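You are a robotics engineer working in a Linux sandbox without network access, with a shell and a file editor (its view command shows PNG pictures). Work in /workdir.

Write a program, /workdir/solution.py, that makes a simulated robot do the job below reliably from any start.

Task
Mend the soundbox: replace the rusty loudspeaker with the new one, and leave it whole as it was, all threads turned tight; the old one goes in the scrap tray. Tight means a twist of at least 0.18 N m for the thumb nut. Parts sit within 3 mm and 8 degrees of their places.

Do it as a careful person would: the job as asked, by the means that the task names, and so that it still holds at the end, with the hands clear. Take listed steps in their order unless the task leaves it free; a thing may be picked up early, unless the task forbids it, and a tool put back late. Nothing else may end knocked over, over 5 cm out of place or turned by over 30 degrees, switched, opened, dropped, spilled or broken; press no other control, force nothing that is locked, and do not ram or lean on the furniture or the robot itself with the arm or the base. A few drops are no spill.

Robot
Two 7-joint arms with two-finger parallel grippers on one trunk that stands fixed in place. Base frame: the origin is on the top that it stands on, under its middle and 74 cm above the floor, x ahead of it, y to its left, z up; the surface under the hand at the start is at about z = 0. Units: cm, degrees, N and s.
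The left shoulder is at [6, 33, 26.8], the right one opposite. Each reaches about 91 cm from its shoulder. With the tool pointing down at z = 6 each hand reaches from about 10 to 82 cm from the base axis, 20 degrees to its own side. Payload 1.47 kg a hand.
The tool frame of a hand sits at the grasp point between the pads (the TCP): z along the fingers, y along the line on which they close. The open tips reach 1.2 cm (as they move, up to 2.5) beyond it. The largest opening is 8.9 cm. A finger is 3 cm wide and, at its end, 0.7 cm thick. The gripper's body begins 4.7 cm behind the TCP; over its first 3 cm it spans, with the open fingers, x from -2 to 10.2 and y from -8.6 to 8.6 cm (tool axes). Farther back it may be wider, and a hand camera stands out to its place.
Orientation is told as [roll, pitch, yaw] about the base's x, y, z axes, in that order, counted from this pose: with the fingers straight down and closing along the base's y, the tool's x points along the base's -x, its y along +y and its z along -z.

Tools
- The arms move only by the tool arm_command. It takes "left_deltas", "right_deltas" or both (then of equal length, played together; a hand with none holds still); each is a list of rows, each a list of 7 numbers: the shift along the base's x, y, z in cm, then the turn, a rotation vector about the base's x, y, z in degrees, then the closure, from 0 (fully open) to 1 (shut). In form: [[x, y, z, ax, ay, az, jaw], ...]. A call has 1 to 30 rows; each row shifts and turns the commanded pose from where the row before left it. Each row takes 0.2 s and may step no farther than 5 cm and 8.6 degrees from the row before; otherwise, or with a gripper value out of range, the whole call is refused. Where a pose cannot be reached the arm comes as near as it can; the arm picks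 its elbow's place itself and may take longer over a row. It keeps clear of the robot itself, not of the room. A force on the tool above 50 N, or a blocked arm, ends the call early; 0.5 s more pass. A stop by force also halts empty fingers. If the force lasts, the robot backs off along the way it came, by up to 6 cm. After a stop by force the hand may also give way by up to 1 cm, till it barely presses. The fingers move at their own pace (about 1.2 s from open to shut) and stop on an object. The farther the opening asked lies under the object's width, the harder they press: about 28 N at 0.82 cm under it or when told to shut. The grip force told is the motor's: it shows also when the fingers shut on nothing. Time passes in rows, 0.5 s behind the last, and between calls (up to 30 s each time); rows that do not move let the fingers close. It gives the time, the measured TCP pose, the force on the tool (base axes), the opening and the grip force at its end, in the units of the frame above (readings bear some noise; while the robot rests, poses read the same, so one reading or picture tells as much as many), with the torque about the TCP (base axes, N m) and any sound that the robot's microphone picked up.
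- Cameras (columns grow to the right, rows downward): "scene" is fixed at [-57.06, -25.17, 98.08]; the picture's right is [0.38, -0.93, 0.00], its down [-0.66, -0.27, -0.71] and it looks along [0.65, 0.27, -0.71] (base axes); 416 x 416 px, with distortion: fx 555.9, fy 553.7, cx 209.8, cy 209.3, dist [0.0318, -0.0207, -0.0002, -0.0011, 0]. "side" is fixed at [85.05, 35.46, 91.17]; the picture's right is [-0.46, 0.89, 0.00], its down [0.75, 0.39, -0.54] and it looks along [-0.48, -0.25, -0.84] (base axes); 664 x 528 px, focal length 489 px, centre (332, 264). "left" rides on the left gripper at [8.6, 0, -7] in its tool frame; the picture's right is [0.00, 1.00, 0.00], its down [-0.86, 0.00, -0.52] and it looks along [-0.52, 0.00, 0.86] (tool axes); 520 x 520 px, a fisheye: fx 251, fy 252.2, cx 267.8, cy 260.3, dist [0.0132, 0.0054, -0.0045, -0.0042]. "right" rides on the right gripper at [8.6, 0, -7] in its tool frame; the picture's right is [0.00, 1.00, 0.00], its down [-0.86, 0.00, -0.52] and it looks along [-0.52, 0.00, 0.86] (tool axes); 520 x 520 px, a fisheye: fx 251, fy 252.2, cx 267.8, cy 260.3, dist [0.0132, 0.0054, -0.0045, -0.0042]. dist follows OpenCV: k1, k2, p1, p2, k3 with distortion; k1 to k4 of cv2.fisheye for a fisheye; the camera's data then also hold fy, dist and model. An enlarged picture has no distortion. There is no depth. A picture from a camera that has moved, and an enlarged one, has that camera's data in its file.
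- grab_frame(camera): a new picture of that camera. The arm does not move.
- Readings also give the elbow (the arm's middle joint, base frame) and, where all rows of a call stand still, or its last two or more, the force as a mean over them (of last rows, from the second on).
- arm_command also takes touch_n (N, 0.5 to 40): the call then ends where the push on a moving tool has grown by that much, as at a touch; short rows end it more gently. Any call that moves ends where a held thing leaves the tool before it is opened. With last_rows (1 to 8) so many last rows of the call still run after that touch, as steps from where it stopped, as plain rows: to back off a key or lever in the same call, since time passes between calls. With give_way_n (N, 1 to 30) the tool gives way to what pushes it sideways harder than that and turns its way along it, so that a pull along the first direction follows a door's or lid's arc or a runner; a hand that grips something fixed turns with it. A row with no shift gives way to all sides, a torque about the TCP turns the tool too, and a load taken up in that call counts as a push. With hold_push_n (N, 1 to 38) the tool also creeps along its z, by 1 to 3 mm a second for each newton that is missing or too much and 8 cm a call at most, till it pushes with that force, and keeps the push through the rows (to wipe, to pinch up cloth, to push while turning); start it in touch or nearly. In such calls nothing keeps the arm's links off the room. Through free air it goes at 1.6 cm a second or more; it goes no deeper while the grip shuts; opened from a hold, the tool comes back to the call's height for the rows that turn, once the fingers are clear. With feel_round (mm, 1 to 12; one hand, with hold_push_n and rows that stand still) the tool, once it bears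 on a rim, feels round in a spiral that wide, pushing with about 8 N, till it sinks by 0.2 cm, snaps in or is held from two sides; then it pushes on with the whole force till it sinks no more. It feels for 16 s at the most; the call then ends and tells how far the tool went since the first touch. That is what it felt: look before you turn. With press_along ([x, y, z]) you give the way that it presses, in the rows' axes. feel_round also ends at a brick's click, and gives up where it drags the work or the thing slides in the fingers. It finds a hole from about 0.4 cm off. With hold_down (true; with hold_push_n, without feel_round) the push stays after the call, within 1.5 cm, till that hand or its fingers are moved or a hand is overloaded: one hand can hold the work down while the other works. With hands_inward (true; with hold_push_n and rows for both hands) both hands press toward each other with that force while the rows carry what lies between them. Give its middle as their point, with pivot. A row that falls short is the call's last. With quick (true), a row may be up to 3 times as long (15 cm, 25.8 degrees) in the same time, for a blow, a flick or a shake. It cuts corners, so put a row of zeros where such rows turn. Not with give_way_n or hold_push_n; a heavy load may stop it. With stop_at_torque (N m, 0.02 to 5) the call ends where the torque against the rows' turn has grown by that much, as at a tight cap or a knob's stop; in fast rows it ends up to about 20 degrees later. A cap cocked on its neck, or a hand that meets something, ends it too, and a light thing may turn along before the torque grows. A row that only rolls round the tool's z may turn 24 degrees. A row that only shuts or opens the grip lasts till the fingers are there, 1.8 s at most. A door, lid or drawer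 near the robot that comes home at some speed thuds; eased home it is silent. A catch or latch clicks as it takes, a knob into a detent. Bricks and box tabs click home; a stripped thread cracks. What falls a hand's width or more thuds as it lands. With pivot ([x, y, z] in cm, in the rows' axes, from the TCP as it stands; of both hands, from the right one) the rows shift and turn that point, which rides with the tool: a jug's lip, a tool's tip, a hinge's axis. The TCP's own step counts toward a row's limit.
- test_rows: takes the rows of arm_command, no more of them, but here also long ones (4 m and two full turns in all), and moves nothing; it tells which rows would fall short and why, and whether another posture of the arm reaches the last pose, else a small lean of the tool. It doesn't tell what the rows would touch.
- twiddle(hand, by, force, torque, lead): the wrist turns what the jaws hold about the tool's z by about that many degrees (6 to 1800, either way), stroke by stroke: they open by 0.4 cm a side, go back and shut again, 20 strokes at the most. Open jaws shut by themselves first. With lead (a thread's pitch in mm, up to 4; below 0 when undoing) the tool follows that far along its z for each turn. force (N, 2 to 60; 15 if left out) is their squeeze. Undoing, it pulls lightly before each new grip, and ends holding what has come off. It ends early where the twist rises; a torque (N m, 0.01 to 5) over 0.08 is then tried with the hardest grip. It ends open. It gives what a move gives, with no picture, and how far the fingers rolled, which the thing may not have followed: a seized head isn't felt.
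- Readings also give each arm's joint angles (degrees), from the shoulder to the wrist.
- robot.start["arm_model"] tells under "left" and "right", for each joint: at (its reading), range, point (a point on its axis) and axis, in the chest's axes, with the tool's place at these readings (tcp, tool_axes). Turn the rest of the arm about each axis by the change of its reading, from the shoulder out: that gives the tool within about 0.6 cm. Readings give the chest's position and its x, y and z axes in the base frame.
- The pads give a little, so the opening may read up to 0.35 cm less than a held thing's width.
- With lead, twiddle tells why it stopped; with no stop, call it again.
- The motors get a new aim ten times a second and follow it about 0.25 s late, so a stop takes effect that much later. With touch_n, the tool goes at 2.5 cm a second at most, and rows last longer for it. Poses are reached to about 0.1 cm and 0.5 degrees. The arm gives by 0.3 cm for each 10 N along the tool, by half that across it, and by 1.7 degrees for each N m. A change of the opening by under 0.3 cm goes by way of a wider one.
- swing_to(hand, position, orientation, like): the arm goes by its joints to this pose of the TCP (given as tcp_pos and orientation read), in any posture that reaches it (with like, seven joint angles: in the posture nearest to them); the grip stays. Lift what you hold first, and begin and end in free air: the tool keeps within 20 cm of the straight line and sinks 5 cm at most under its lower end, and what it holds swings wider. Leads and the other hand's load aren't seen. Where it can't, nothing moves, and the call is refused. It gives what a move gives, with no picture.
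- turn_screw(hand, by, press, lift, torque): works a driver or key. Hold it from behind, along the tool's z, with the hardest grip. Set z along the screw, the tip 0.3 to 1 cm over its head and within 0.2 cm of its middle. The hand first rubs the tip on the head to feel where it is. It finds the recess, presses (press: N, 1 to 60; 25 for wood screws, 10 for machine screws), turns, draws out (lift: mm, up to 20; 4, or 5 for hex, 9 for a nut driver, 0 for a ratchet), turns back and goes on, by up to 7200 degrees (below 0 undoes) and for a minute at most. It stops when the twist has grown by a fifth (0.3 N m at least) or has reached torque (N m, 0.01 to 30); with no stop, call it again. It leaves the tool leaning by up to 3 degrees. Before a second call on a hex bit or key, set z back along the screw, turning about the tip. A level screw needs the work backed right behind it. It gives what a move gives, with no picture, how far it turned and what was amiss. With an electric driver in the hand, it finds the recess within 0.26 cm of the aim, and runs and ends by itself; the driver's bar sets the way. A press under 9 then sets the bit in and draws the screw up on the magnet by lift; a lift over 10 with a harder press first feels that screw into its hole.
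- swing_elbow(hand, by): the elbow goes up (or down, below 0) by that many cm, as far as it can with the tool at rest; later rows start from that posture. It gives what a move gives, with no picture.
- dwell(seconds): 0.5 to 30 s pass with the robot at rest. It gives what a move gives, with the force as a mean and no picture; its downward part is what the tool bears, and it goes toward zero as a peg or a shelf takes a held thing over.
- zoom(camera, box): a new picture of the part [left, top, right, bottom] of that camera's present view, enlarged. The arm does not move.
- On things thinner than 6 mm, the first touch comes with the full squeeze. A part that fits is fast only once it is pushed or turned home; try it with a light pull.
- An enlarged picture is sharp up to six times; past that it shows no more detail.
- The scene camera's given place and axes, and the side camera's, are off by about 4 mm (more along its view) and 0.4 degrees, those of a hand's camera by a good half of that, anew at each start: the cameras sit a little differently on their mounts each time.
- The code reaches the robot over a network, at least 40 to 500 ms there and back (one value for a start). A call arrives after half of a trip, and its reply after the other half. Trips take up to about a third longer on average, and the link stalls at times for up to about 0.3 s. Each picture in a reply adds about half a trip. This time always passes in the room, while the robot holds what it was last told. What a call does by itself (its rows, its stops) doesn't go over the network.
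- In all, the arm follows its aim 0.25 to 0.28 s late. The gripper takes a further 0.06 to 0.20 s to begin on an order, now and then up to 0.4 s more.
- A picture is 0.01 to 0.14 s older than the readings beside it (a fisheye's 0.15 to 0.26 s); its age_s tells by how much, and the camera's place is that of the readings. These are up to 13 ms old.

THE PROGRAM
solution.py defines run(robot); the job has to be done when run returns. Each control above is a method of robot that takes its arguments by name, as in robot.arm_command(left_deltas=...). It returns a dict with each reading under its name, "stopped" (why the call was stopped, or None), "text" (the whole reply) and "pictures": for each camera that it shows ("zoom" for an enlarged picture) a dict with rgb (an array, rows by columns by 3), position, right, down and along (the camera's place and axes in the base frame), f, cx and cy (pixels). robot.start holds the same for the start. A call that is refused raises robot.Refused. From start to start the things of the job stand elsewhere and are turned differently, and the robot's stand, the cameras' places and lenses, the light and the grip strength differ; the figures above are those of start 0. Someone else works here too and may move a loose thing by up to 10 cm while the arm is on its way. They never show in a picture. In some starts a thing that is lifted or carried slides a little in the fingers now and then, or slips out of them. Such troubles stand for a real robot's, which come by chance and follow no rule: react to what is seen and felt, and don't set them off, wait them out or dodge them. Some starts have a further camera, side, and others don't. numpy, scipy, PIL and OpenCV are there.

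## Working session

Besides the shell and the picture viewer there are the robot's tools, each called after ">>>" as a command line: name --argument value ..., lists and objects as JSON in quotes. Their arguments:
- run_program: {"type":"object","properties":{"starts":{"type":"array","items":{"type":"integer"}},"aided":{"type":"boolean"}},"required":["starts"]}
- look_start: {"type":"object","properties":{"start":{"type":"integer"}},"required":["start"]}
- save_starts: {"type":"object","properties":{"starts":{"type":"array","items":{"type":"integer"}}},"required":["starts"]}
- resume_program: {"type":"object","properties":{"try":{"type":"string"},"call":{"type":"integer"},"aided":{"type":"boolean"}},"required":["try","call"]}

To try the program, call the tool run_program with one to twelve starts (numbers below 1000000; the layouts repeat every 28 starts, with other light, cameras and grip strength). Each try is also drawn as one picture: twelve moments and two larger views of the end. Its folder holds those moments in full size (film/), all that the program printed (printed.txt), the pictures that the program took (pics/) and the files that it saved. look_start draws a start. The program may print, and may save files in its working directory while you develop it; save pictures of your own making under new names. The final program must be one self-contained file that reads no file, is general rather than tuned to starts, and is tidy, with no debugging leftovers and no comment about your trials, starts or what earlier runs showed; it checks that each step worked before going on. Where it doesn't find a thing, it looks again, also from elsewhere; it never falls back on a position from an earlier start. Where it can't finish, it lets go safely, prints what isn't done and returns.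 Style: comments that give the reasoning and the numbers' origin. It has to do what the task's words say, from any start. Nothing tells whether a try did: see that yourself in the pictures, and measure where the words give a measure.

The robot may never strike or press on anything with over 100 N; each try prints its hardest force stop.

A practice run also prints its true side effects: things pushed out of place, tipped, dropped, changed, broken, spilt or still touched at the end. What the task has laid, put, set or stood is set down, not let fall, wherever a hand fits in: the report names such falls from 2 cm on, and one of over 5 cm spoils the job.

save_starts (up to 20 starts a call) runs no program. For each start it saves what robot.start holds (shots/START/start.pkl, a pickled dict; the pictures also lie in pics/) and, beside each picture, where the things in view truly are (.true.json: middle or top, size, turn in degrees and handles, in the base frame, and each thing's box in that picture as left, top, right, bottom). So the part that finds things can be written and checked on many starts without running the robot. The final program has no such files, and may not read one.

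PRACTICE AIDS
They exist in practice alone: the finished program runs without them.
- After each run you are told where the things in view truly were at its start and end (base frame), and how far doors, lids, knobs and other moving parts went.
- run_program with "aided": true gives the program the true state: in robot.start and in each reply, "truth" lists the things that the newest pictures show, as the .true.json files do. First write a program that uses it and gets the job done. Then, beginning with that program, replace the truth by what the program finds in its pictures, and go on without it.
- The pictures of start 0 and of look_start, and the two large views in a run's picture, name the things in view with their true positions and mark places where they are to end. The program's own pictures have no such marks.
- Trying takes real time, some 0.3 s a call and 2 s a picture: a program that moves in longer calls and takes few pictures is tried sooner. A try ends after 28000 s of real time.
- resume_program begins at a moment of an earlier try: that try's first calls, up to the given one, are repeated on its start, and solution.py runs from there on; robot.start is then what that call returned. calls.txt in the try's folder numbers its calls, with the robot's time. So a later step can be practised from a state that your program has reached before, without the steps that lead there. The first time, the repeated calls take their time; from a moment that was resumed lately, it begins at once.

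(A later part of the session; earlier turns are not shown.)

>>> run_program --starts '[185,186,236,244,187,189,190,191,192,193,194,205]'

```text
start 185: the program ran to its end; ended at 1999 s after 726 calls; force stops 0; side effects: none; picture: runs/061_start185/film.png
truly, at the start (base frame, cm): speaker panel middle [40.2, 4.5, 4.5], turned -141.0 degrees; new loudspeaker middle [30.4, 18.5, 1.6], turned -134.0 degrees; rear cover middle [40.2, 4.5, 5.7], turned -141.0 degrees; thumb nut middle [44.8, 8.2, 8.0], turned -141.0 degrees; thumb nut middle [35.6, 0.8, 8.0], turned -141.0 degrees; pod scrap top [18.4, -8.1, 0.4], turned -140.0 degrees; spares board middle [53.1, 32.2, 0.8], turned -128.0 degrees; leaflet middle [58.0, -5.1, 13.3], turned -135.0 degrees; scrap tray middle [18.4, -8.1, 1.5], turned -140.0 degrees
truly, at the end (base frame, cm): speaker panel middle [39.6, 4.9, 4.5], turned -144.0 degrees; new loudspeaker middle [39.6, 4.9, 4.3], turned -143.0 degrees; rear cover middle [39.5, 4.9, 5.7], turned -144.0 degrees; thumb nut middle [44.3, 8.4, 8.0], turned -46.0 degrees; thumb nut middle [34.8, 1.4, 8.0], turned 71.0 degrees; rusty loudspeaker middle [18.5, -8.2, 2.0], turned 41.0 degrees; pod scrap top [18.4, -8.1, 0.4], turned -140.0 degrees; leaflet middle [58.0, -5.1, 13.3], turned -135.0 degrees; scrap tray middle [18.4, -8.1, 1.5], turned -140.0 degrees
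Trying to fit the new loudspeaker: the left arm was stopped: stopped in row 8 (left hand): the held thing left the tool; the commanded pose is now the measured one.
Trying to fit the thumb nut: the left arm was stopped: stopped in row 4 (left hand): the held thing left the tool; the commanded pose is now the measured one.
The soundbox is mended.

start 186: the program ran to its end; ended at 1863 s after 577 calls; force stops 0; side effects: none; picture: runs/061_start186/film.png
truly, at the start (base frame, cm): speaker panel middle [16.0, -10.3, 4.5], turned -89.0 degrees; new loudspeaker middle [21.4, 15.6, 2.6], turned -91.0 degrees; rear cover middle [16.0, -10.3, 5.7], turned -89.0 degrees; thumb nut middle [15.9, -4.4, 8.0], turned -89.0 degrees; thumb nut middle [16.1, -16.2, 8.0], turned -89.0 degrees; pod scrap top [37.3, -35.2, 0.4], turned -109.0 degrees; leaflet middle [47.8, 6.0, 13.3], turned -96.0 degrees; scrap tray middle [37.3, -35.2, 1.5], turned -109.0 degrees
truly, at the end (base frame, cm): speaker panel middle [15.9, -10.5, 4.5], turned -89.0 degrees; new loudspeaker middle [15.9, -10.6, 4.3], turned -90.0 degrees; rear cover middle [15.9, -10.5, 5.7], turned -89.0 degrees; thumb nut middle [15.9, -4.6, 8.0], turned 148.0 degrees; thumb nut middle [16.0, -16.4, 8.0], turned 131.0 degrees; rusty loudspeaker middle [37.4, -35.2, 2.0], turned -109.0 degrees; pod scrap top [37.3, -35.2, 0.4], turned -109.0 degrees; scrap tray middle [37.3, -35.2, 1.5], turned -109.0 degrees; leaflet middle [47.8, 6.0, 13.3], turned -96.0 degrees
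The soundbox is mended.

start 236: the program ran to its end; ended at 1839 s after 589 calls; force stops 0; side effects: none; picture: runs/061_start236/film.png
truly, at the start (base frame, cm): speaker panel middle [19.3, -13.2, 4.5], turned -54.0 degrees; new loudspeaker middle [25.6, 21.3, 2.8], turned -110.0 degrees; rear cover middle [19.3, -13.2, 5.7], turned -54.0 degrees; thumb nut middle [15.8, -8.4, 8.0], turned -54.0 degrees; thumb nut middle [22.8, -17.9, 8.0], turned -54.0 degrees; pod scrap top [25.1, -47.2, 0.4], turned -109.0 degrees; leaflet middle [50.9, -8.2, 13.3], turned -94.0 degrees; scrap tray middle [25.1, -47.2, 1.5], turned -109.0 degrees; spares board middle [22.0, 16.0, 0.8], turned -117.0 degrees
truly, at the end (base frame, cm): speaker panel middle [19.1, -13.4, 4.5], turned -55.0 degrees; new loudspeaker middle [19.1, -13.5, 4.3], turned -55.0 degrees; rear cover middle [19.1, -13.4, 5.7], turned -55.0 degrees; thumb nut middle [15.7, -8.6, 8.0], turned -173.0 degrees; thumb nut middle [22.5, -18.2, 8.0], turned -152.0 degrees; rusty loudspeaker middle [25.2, -47.2, 2.0], turned 71.0 degrees; pod scrap top [25.1, -47.2, 0.4], turned -109.0 degrees; leaflet middle [50.9, -8.2, 13.3], turned -94.0 degrees; scrap tray middle [25.1, -47.2, 1.5], turned -109.0 degrees; spares board middle [22.0, 16.0, 0.8], turned -117.0 degrees
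truly, parts that move: cooker lid turns from 0 (shut) to 95 (open) degrees: -0 at the start, -0 to -0 on the way, -0 at the end
The soundbox is mended.

start 244: the program ran to its end; ended at 1915 s after 562 calls; force stops 0; side effects: none; picture: runs/061_start244/film.png
truly, at the start (base frame, cm): speaker panel middle [15.4, -11.9, 4.5], turned -94.0 degrees; new loudspeaker middle [15.7, 19.6, 2.5], turned -169.0 degrees; rear cover middle [15.4, -11.9, 5.7], turned -94.0 degrees; thumb nut middle [15.8, -6.0, 8.0], turned -94.0 degrees; thumb nut middle [15.0, -17.8, 8.0], turned -94.0 degrees; pod scrap top [22.0, -47.4, 0.4], turned -60.0 degrees; leaflet middle [39.5, -3.7, 13.3], turned -84.0 degrees; scrap tray middle [22.0, -47.4, 1.5], turned -60.0 degrees; spares board middle [11.9, 12.6, 0.8], turned -104.0 degrees
truly, at the end (base frame, cm): speaker panel middle [15.2, -12.1, 4.5], turned -94.0 degrees; new loudspeaker middle [15.2, -12.1, 4.3], turned -94.0 degrees; rear cover middle [15.2, -12.1, 5.7], turned -94.0 degrees; thumb nut middle [15.7, -6.2, 8.0], turned 137.0 degrees; thumb nut middle [14.8, -17.9, 8.0], turned 112.0 degrees; rusty loudspeaker middle [22.0, -47.5, 2.0], turned 120.0 degrees; pod scrap top [22.0, -47.4, 0.4], turned -60.0 degrees; leaflet middle [39.5, -3.7, 13.3], turned -84.0 degrees; spares board middle [11.9, 12.6, 0.8], turned -104.0 degrees; scrap tray middle [22.0, -47.4, 1.5], turned -60.0 degrees
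truly, parts that move: cooker lid turns from 0 (shut) to 95 (open) degrees: -0 at the start, -0 to -0 on the way, -0 at the end
The soundbox is mended.

start 187: the program ran to its end; ended at 2069 s after 623 calls; force stops 0; side effects: none; picture: runs/061_start187/film.png
truly, at the start (base frame, cm): speaker panel middle [21.7, 17.0, 4.5], turned -154.0 degrees; new loudspeaker middle [46.4, 29.5, 2.4], turned 98.0 degrees; rear cover middle [21.7, 17.0, 5.7], turned -154.0 degrees; thumb nut middle [27.1, 19.5, 8.0], turned -154.0 degrees; thumb nut middle [16.4, 14.4, 8.0], turned -154.0 degrees; pod scrap top [10.5, -13.1, 0.4], turned -153.0 degrees; leaflet middle [50.9, -3.6, 13.3], turned -139.0 degrees; spares board middle [40.7, 36.0, 0.8], turned -140.0 degrees
truly, at the end (base frame, cm): speaker panel middle [21.5, 17.5, 4.5], turned -154.0 degrees; new loudspeaker middle [21.5, 17.5, 4.3], turned -154.0 degrees; clamp strap middle [21.4, 17.5, 6.4], turned -154.0 degrees; rear cover middle [21.5, 17.6, 5.7], turned -154.0 degrees; thumb nut middle [26.8, 20.1, 8.0], turned 105.0 degrees; thumb nut middle [16.2, 14.9, 8.0], turned -74.0 degrees; rusty loudspeaker middle [10.4, -13.1, 2.0], turned 27.0 degrees; pod scrap top [10.5, -13.1, 0.4], turned -153.0 degrees; leaflet middle [50.9, -3.6, 13.3], turned -139.0 degrees; scrap tray middle [10.5, -13.1, 1.5], turned -153.0 degrees; spares board middle [40.7, 36.0, 0.8], turned -140.0 degrees
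Trying to fit the clamp strap: the left arm was stopped: stopped in row 4 (left hand): the held thing left the tool; the commanded pose is now the measured one.
The soundbox is mended.

start 189: the program ran to its end; ended at 1960 s after 636 calls; force stops 0; side effects: none; picture: runs/061_start189/film.png
truly, at the start (base frame, cm): speaker panel middle [37.1, 16.8, 4.5], turned -88.0 degrees; new loudspeaker middle [59.4, 40.5, 2.5], turned 178.0 degrees; rear cover middle [37.1, 16.8, 5.7], turned -88.0 degrees; thumb nut middle [36.8, 22.7, 8.0], turned -88.0 degrees; thumb nut middle [37.3, 10.9, 8.0], turned -88.0 degrees; pod scrap top [16.2, -8.0, 0.4], turned -137.0 degrees; leaflet middle [54.0, -6.1, 13.3], turned -135.0 degrees; spares board middle [50.5, 37.1, 0.8], turned -145.0 degrees; scrap tray middle [16.2, -8.0, 1.5], turned -137.0 degrees
truly, at the end (base frame, cm): speaker panel middle [36.6, 16.9, 4.5], turned -88.0 degrees; new loudspeaker middle [36.6, 16.9, 4.3], turned -87.0 degrees; clamp strap middle [36.6, 16.8, 6.4], turned -88.0 degrees; rear cover middle [36.6, 16.9, 5.7], turned -88.0 degrees; thumb nut middle [36.4, 22.8, 8.0], turned 72.0 degrees; thumb nut middle [36.9, 11.0, 8.0], turned 97.0 degrees; rusty loudspeaker middle [16.0, -8.1, 2.0], turned -137.0 degrees; pod scrap top [16.2, -8.0, 0.4], turned -137.0 degrees; spares board middle [50.5, 37.1, 0.8], turned -145.0 degrees; leaflet middle [54.0, -6.1, 13.3], turned -135.0 degrees
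The soundbox is mended.

start 190: the program ran to its end; ended at 1869 s after 622 calls; force stops 0; side effects: none; picture: runs/061_start190/film.png
truly, at the start (base frame, cm): speaker panel middle [48.8, 13.4, 4.5], turned -126.0 degrees; new loudspeaker middle [52.6, 39.4, 2.4], turned -35.0 degrees; rear cover middle [48.8, 13.4, 5.7], turned -126.0 degrees; thumb nut middle [52.2, 18.2, 8.0], turned -126.0 degrees; thumb nut middle [45.3, 8.6, 8.0], turned -126.0 degrees; pod scrap top [24.1, -5.8, 0.4], turned -166.0 degrees; leaflet middle [54.9, -8.1, 13.3], turned -135.0 degrees; scrap tray middle [24.1, -5.8, 1.5], turned -166.0 degrees; spares board middle [50.4, 40.5, 0.8], turned -133.0 degrees
truly, at the end (base frame, cm): speaker panel middle [48.2, 13.7, 4.5], turned -124.0 degrees; new loudspeaker middle [48.2, 13.7, 4.3], turned -124.0 degrees; clamp strap middle [48.2, 13.6, 6.4], turned -124.0 degrees; rear cover middle [48.1, 13.6, 5.7], turned -124.0 degrees; thumb nut middle [51.5, 18.6, 8.0], turned 86.0 degrees; thumb nut middle [44.9, 8.8, 8.0], turned 128.0 degrees; rusty loudspeaker middle [24.3, -5.9, 2.0], turned -166.0 degrees; pod scrap top [24.1, -5.8, 0.4], turned -166.0 degrees; leaflet middle [54.9, -8.1, 13.3], turned -135.0 degrees; scrap tray middle [24.1, -5.8, 1.5], turned -166.0 degrees; spares board middle [50.4, 40.5, 0.8], turned -133.0 degrees
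The soundbox is mended.

start 191: the program ran to its end; ended at 1933 s after 630 calls; force stops 0; side effects: none; picture: runs/061_start191/film.png
truly, at the start (base frame, cm): speaker panel middle [37.2, 9.0, 4.5], turned -153.0 degrees; new loudspeaker middle [54.4, 29.2, 1.6], turned 6.0 degrees; rear cover middle [37.2, 9.0, 5.7], turned -153.0 degrees; thumb nut middle [42.5, 11.7, 8.0], turned -153.0 degrees; thumb nut middle [32.0, 6.3, 8.0], turned -153.0 degrees; pod scrap top [18.3, -8.6, 0.4], turned -139.0 degrees; leaflet middle [54.6, -7.3, 13.3], turned -133.0 degrees; spares board middle [52.4, 41.1, 0.8], turned -140.0 degrees; scrap tray middle [18.3, -8.6, 1.5], turned -139.0 degrees
truly, at the end (base frame, cm): speaker panel middle [37.0, 9.2, 4.5], turned -153.0 degrees; new loudspeaker middle [37.1, 9.2, 4.3], turned -153.0 degrees; rear cover middle [37.0, 9.3, 5.7], turned -153.0 degrees; thumb nut middle [42.3, 11.9, 8.0], turned 123.0 degrees; thumb nut middle [31.8, 6.6, 8.0], turned 80.0 degrees; rusty loudspeaker middle [18.3, -8.7, 2.0], turned 42.0 degrees; pod scrap top [18.3, -8.6, 0.4], turned -139.0 degrees; leaflet middle [54.6, -7.3, 13.3], turned -133.0 degrees; scrap tray middle [18.3, -8.6, 1.5], turned -139.0 degrees
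Trying to fit the thumb nut: the fingers missed the thumb nut.
The soundbox is mended.

start 192: the program ran to its end; ended at 1852 s after 613 calls; force stops 0; side effects: none; picture: runs/061_start192/film.png
truly, at the start (base frame, cm): speaker panel middle [31.5, 9.1, 4.5], turned -108.0 degrees; new loudspeaker middle [46.8, 25.2, 1.6], turned 67.0 degrees; rear cover middle [31.5, 9.1, 5.7], turned -108.0 degrees; thumb nut middle [33.3, 14.7, 8.0], turned -108.0 degrees; thumb nut middle [29.7, 3.5, 8.0], turned -108.0 degrees; pod scrap top [8.3, -12.4, 0.4], turned -147.0 degrees; spares board middle [44.3, 41.3, 0.8], turned -129.0 degrees; leaflet middle [49.3, -5.2, 13.3], turned -136.0 degrees; scrap tray middle [8.3, -12.4, 1.5], turned -147.0 degrees
truly, at the end (base frame, cm): speaker panel middle [31.3, 9.3, 4.5], turned -108.0 degrees; new loudspeaker middle [31.3, 9.2, 4.3], turned -108.0 degrees; clamp strap middle [31.3, 9.2, 6.4], turned -108.0 degrees; rear cover middle [31.2, 9.2, 5.7], turned -108.0 degrees; thumb nut middle [33.1, 14.9, 8.0], turned 36.0 degrees; thumb nut middle [29.5, 3.6, 8.0], turned 64.0 degrees; rusty loudspeaker middle [8.3, -12.4, 2.0], turned -147.0 degrees; pod scrap top [8.3, -12.4, 0.4], turned -147.0 degrees; leaflet middle [49.3, -5.2, 13.3], turned -136.0 degrees; spares board middle [44.3, 41.3, 0.8], turned -129.0 degrees
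The soundbox is mended.

start 193: the program ran to its end; ended at 1905 s after 601 calls; force stops 0; side effects: none; picture: runs/061_start193/film.png
truly, at the start (base frame, cm): speaker panel middle [35.3, 15.6, 4.5], turned -143.0 degrees; new loudspeaker middle [54.0, 36.7, 3.2], turned 60.0 degrees; rear cover middle [35.3, 15.6, 5.7], turned -143.0 degrees; thumb nut middle [40.0, 19.1, 8.0], turned -143.0 degrees; thumb nut middle [30.5, 12.1, 8.0], turned -143.0 degrees; pod scrap top [16.0, -11.9, 0.4], turned -167.0 degrees; leaflet middle [61.1, 5.2, 13.3], turned -147.0 degrees; spares board middle [50.4, 33.8, 0.8], turned -100.0 degrees; scrap tray middle [16.0, -11.9, 1.5], turned -167.0 degrees
truly, at the end (base frame, cm): speaker panel middle [35.0, 15.8, 4.5], turned -143.0 degrees; new loudspeaker middle [35.0, 15.8, 4.3], turned -143.0 degrees; clamp strap middle [34.9, 15.8, 6.4], turned -143.0 degrees; rear cover middle [34.9, 15.8, 5.7], turned -143.0 degrees; thumb nut middle [39.7, 19.4, 8.0], turned 130.0 degrees; thumb nut middle [30.3, 12.3, 8.0], turned 100.0 degrees; rusty loudspeaker middle [16.1, -11.9, 2.0], turned 13.0 degrees; pod scrap top [16.0, -11.9, 0.4], turned -167.0 degrees; leaflet middle [61.1, 5.2, 13.3], turned -147.0 degrees; spares board middle [50.4, 33.8, 0.8], turned -100.0 degrees; scrap tray middle [16.0, -11.9, 1.5], turned -167.0 degrees
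The soundbox is mended.

start 194: the program ran to its end; ended at 1892 s after 619 calls; force stops 0; side effects: none; picture: runs/061_start194/film.png
truly, at the start (base frame, cm): speaker panel middle [30.8, 13.1, 4.5], turned -170.0 degrees; new loudspeaker middle [44.8, 42.7, 2.7], turned 146.0 degrees; rear cover middle [30.8, 13.1, 5.7], turned -170.0 degrees; thumb nut middle [36.6, 14.1, 8.0], turned -170.0 degrees; thumb nut middle [25.0, 12.1, 8.0], turned -170.0 degrees; pod scrap top [10.4, -9.7, 0.4], turned -126.0 degrees; leaflet middle [49.0, -5.6, 13.3], turned -132.0 degrees; spares board middle [41.9, 36.5, 0.8], turned -121.0 degrees; scrap tray middle [10.4, -9.7, 1.5], turned -126.0 degrees
truly, at the end (base frame, cm): speaker panel middle [30.6, 13.5, 4.5], turned -170.0 degrees; new loudspeaker middle [30.7, 13.4, 4.3], turned -170.0 degrees; clamp strap middle [30.5, 13.5, 6.4], turned -170.0 degrees; rear cover middle [30.6, 13.5, 5.7], turned -170.0 degrees; thumb nut middle [36.4, 14.5, 8.0], turned 107.0 degrees; thumb nut middle [24.8, 12.5, 8.0], turned 81.0 degrees; rusty loudspeaker middle [10.4, -9.7, 2.0], turned 54.0 degrees; pod scrap top [10.4, -9.7, 0.4], turned -126.0 degrees; leaflet middle [49.0, -5.6, 13.3], turned -132.0 degrees; scrap tray middle [10.4, -9.7, 1.5], turned -126.0 degrees; spares board middle [41.9, 36.5, 0.8], turned -121.0 degrees
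The soundbox is mended.

start 205: the program ran to its end; ended at 1937 s after 599 calls; force stops 0; side effects: none; picture: runs/061_start205/film.png
truly, at the start (base frame, cm): speaker panel middle [22.9, 17.9, 4.5], turned -160.0 degrees; new loudspeaker middle [47.1, 43.2, 2.6], turned 35.0 degrees; rear cover middle [22.9, 17.9, 5.7], turned -160.0 degrees; thumb nut middle [28.5, 19.9, 8.0], turned -160.0 degrees; thumb nut middle [17.4, 15.9, 8.0], turned -160.0 degrees; pod scrap top [14.0, -10.8, 0.4], turned -129.0 degrees; leaflet middle [49.3, -4.1, 13.3], turned -132.0 degrees; spares board middle [41.1, 36.5, 0.8], turned -162.0 degrees; scrap tray middle [14.0, -10.8, 1.5], turned -129.0 degrees
truly, at the end (base frame, cm): speaker panel middle [22.7, 18.4, 4.5], turned -160.0 degrees; new loudspeaker middle [22.7, 18.4, 4.3], turned -160.0 degrees; clamp strap middle [22.7, 18.4, 6.4], turned -160.0 degrees; rear cover middle [22.6, 18.4, 5.7], turned -160.0 degrees; thumb nut middle [28.2, 20.4, 8.0], turned 121.0 degrees; thumb nut middle [17.1, 16.4, 8.0], turned 95.0 degrees; rusty loudspeaker middle [13.9, -10.9, 2.0], turned 51.0 degrees; pod scrap top [14.0, -10.8, 0.4], turned -129.0 degrees; scrap tray middle [14.0, -10.8, 1.5], turned -129.0 degrees; leaflet middle [49.3, -4.1, 13.3], turned -132.0 degrees; spares board middle [41.1, 36.5, 0.8], turned -162.0 degrees
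The soundbox is mended.
```

```bash
cd /workdir; cmp solution.py keep/final_061.py && ls runs/061_start185 runs/061_start185/film; tail -3 runs/061_start185/calls.txt; python3 - <<'EOF'
import cv2,numpy as np
S=[185,186,236,244,187,189,190,191,192,193,194,205]
ims=[]
for s in S:
    im=cv2.imread(f'/workdir/runs/061_start{s}/film.png'); h,w=im.shape[:2]
    c=im[600:1000]; 
    cols=np.where(c.max((0,2))>0)[0]; 
    left=c[:,:w//2]; right=c[:,w//2:]
    crop=lambda a:a[:,np.where(a.max((0,2))>0)[0].min():np.where(a.max((0,2))>0)[0].max()+1]
    p=cv2.resize(crop(right),(380,380)); cv2.putText(p,str(s),(5,25),0,.8,(0,255,255),2); ims.append(p)
cv2.imwrite('/tmp/t.png',np.vstack([np.hstack(ims[i:i+4]) for i in (0,4,8)]))
EOF
```

```text
runs/061_start185:
calls.txt
film
film.png
pics
printed.txt
solution.py

runs/061_start185/film:
00_0s.png
01_48s.png
02_100s.png
03_186s.png
04_312s.png
05_440s.png
06_695s.png
07_910s.png
08_1127s.png
09_1393s.png
10_1626s.png
11_1999s.png
724 1996.5 s arm_command
725 1996.7 s zoom
726 1998.7 s arm_command
```

View /tmp/t.png

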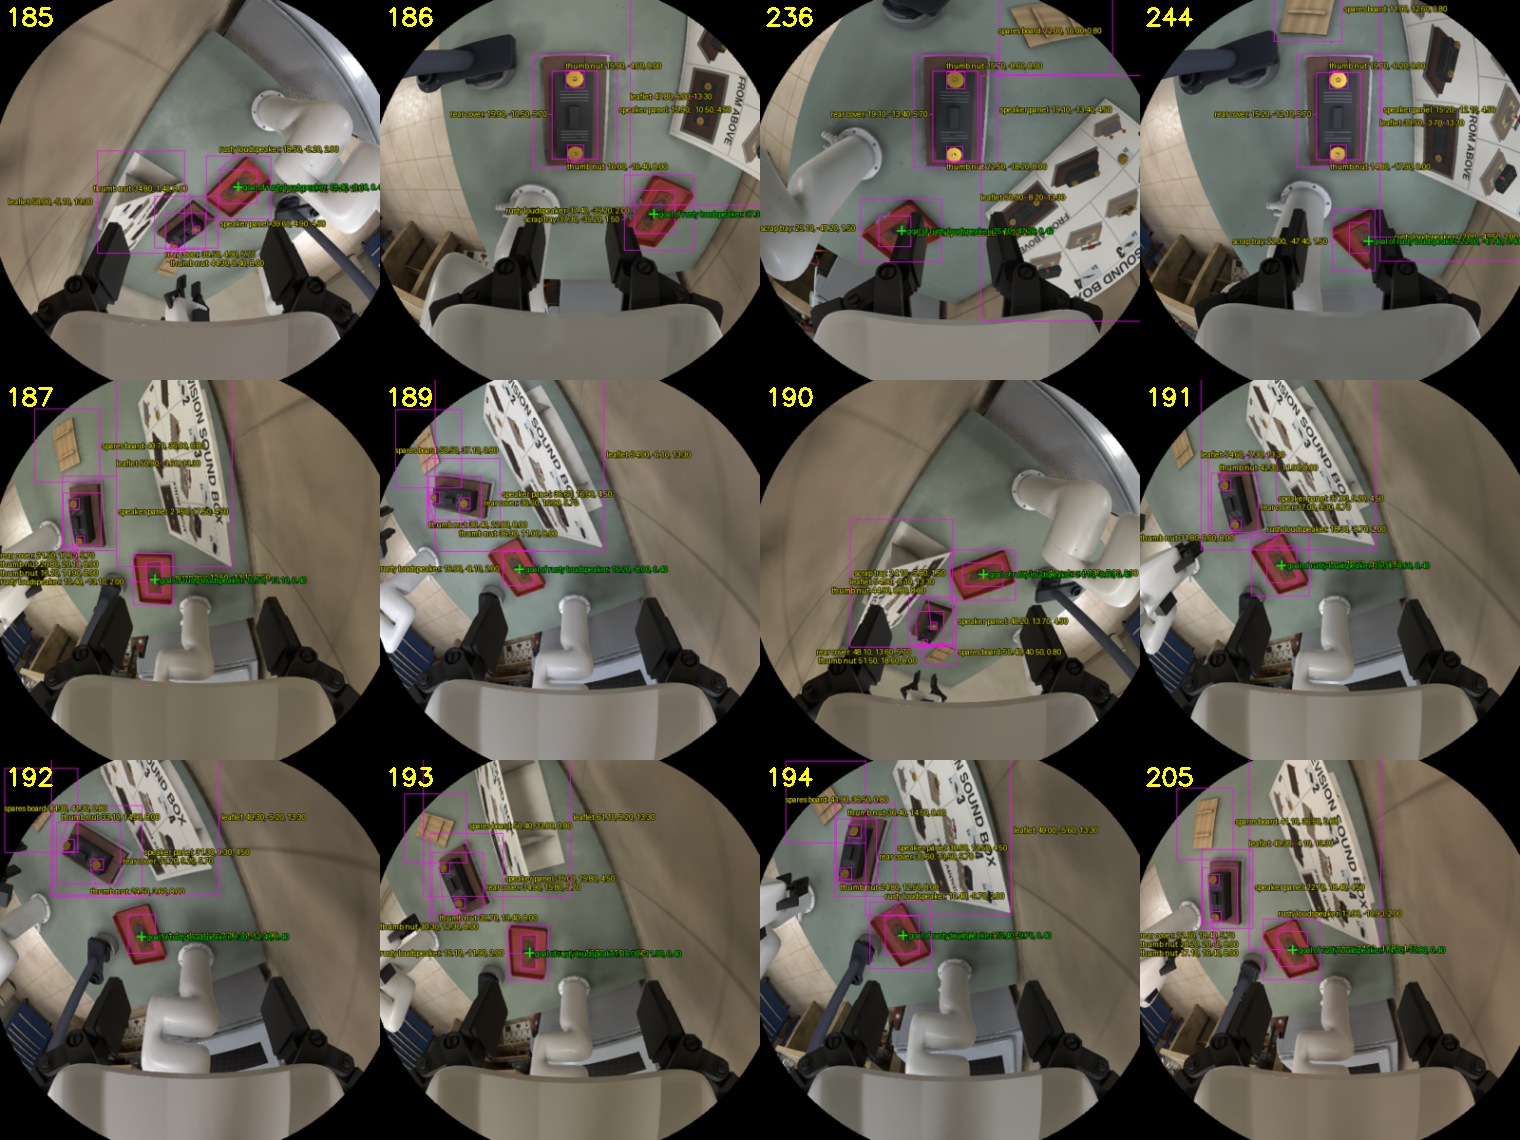

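```bash
cd /workdir && python3 - <<'EOF'
import cv2,numpy as np,glob,json
ims=[]
for s in [185,186,236,244,191]:
    fs=sorted(glob.glob(f'runs/061_start{s}/pics/*_zoom.png'),key=lambda f:int(f.split('/')[-1].split('_')[0]))
    best=None
    for f in fs[len(fs)//2:]:
        im=cv2.imread(f).astype(float)+6; h,w=im.shape[:2]; c=im[h//4:3*h//4,w//4:3*w//4]
        red=(c[...,2]>2.0*c[...,1])&(c[...,2]>2.0*c[...,0])&(c[...,2]>70)
        if 0.006<red.mean()<0.2: best=f
    p=cv2.resize(cv2.imread(best),(300,300)); cv2.putText(p,f"{s} {best.split('/')[-1][:-9]}",(5,25),0,.7,(0,255,255),2); ims.append(p)
cv2.imwrite('/tmp/t.png',np.hstack(ims))
EOF
cat runs/061_start191/printed.txt; awk '{print $4}' runs/061_start191/calls.txt | sort | uniq -c
```

```text
Trying to fit the thumb nut: the fingers missed the thumb nut.
The soundbox is mended.
    376 arm_command
      9 grab_frame
      2 swing_to
     40 test_rows
    120 twiddle
     83 zoom
```

View /tmp/t.png

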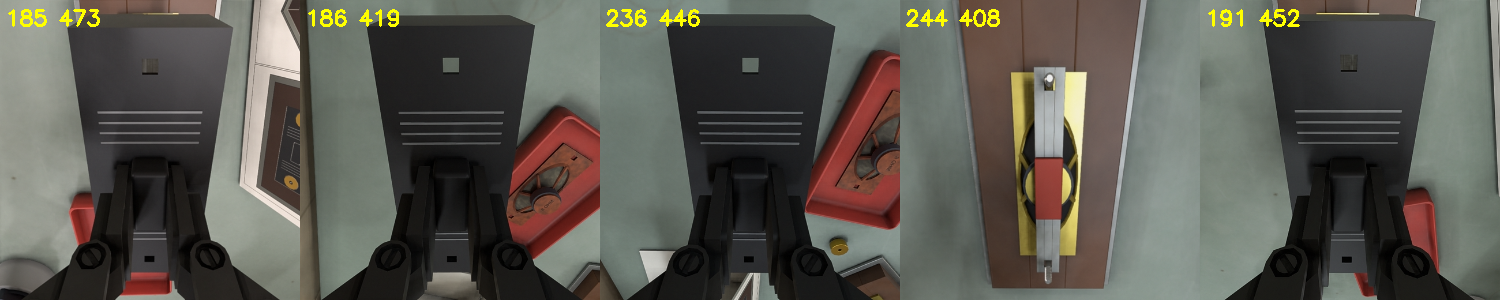

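```bash
cd /workdir && python3 - <<'EOF'
import cv2,numpy as np,glob
rows=[]
for s,n in [(185,473),(186,419),(236,446),(191,452)]:
    fs=sorted(glob.glob(f'runs/061_start{s}/pics/*_zoom.png'),key=lambda f:int(f.split('/')[-1].split('_')[0]))
    i=[int(f.split('/')[-1].split('_')[0]) for f in fs].index(n)
    ims=[]
    for f in fs[i-3:i-2]:
        p=cv2.resize(cv2.imread(f),(340,340)); cv2.putText(p,f"{s} {f.split('/')[-1][:-9]}",(5,25),0,.7,(0,255,255),2); ims.append(p)
    rows.append(np.vstack(ims))
cv2.imwrite('/tmp/t.png',np.hstack(rows))
EOF
```

```text
(no output)
```

View /tmp/t.png

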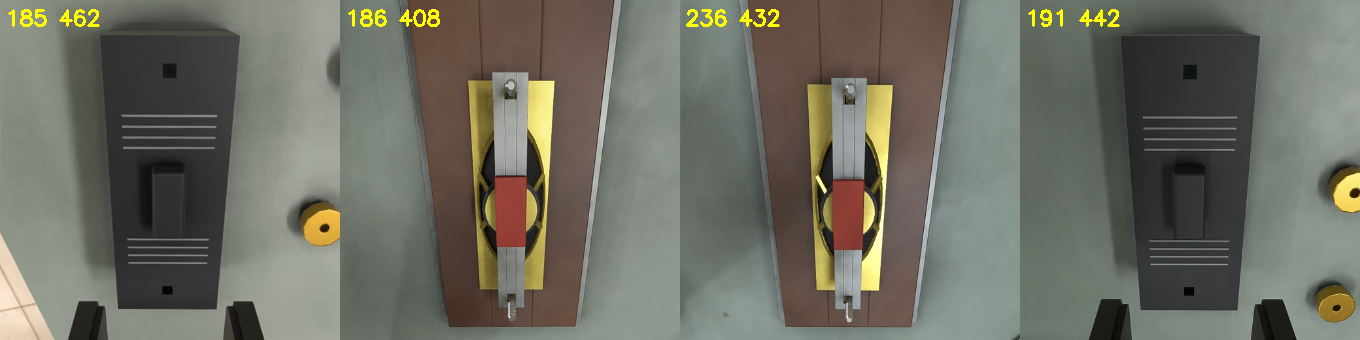

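```bash
cd /workdir && python3 - <<'EOF'
import cv2,numpy as np,glob
num=lambda f:int(f.split('/')[-1].split('_')[0])
def tile(f,s):
    p=cv2.resize(cv2.imread(f),(250,250)); cv2.putText(p,f"{s} {f.split('/')[-1][:-4]}",(5,20),0,.55,(0,255,255),2); return p
ims=[]
for s,n in [(185,462),(191,442)]:
    fs=sorted(glob.glob(f'runs/061_start{s}/pics/*_zoom.png'),key=num)
    ims.append(tile(fs[[num(f) for f in fs].index(n)-1],s))
fs=[f for f in sorted(glob.glob('runs/061_start191/pics/*_zoom.png'),key=num) if num(f)>452]
print([num(f) for f in fs])
ims+=[tile(f,191) for f in fs[3:]][:22]
while len(ims)%6: ims.append(0*ims[0])
cv2.imwrite('/tmp/t.png',np.vstack([np.hstack(ims[i:i+6]) for i in range(0,len(ims),6)]))
EOF
```

```text
[453, 460, 466, 470, 473, 478, 481, 482, 495, 562, 566, 568, 577, 580, 584, 586, 591, 594, 595, 600, 601, 610, 693]
```

View /tmp/t.png

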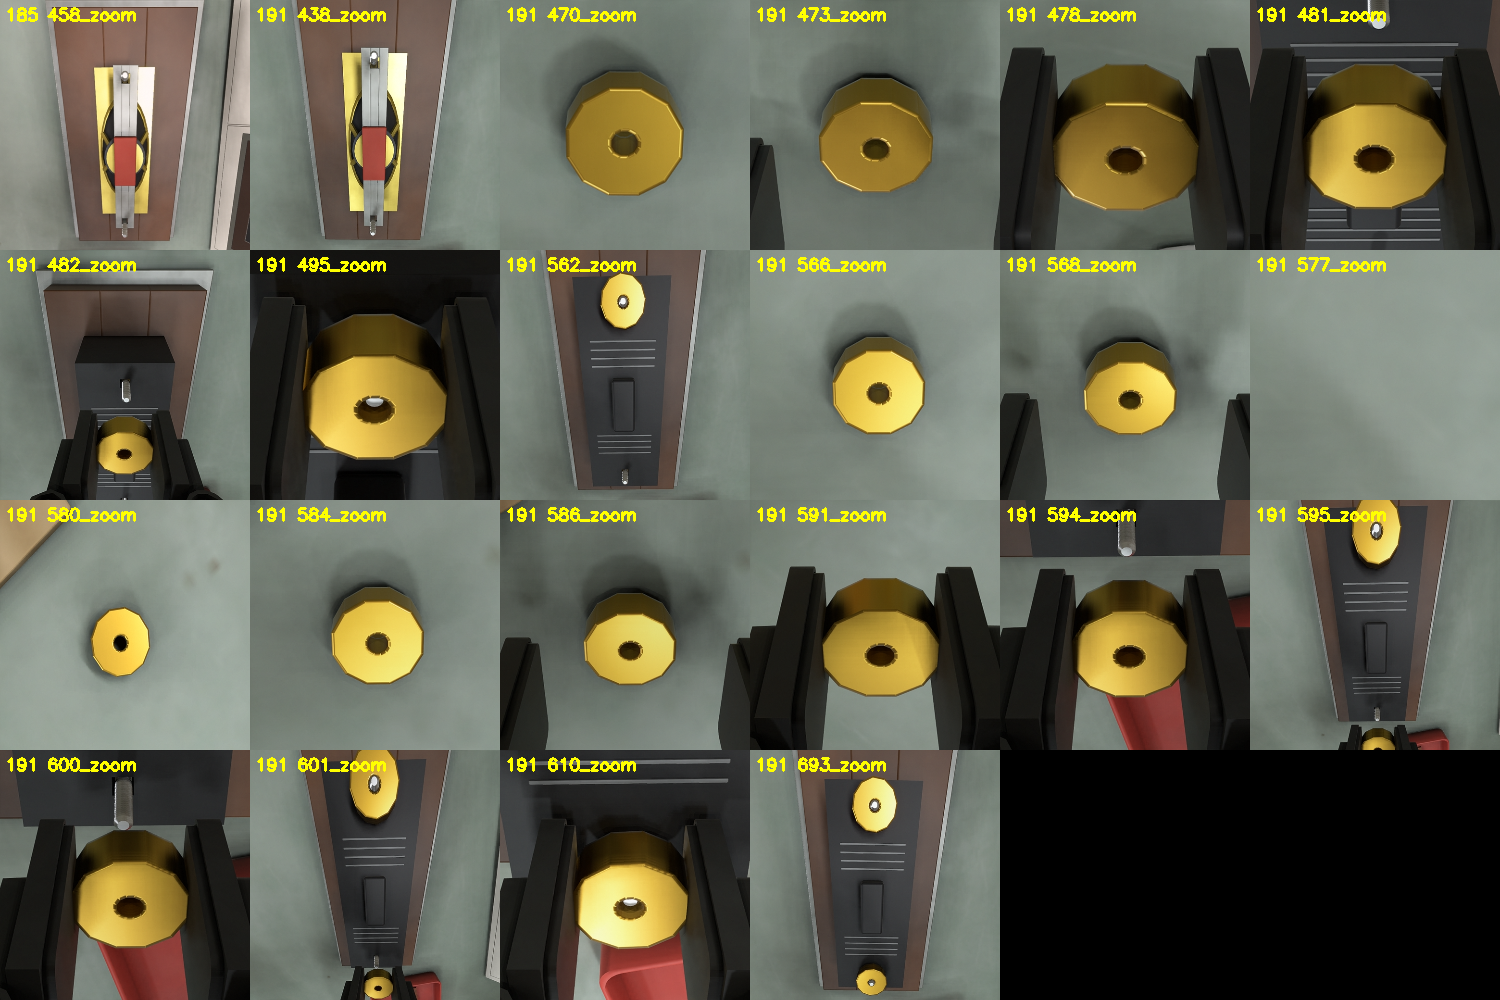

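```bash
cd /workdir && cmp solution.py keep/final_061.py
```

```text
(no output)
```

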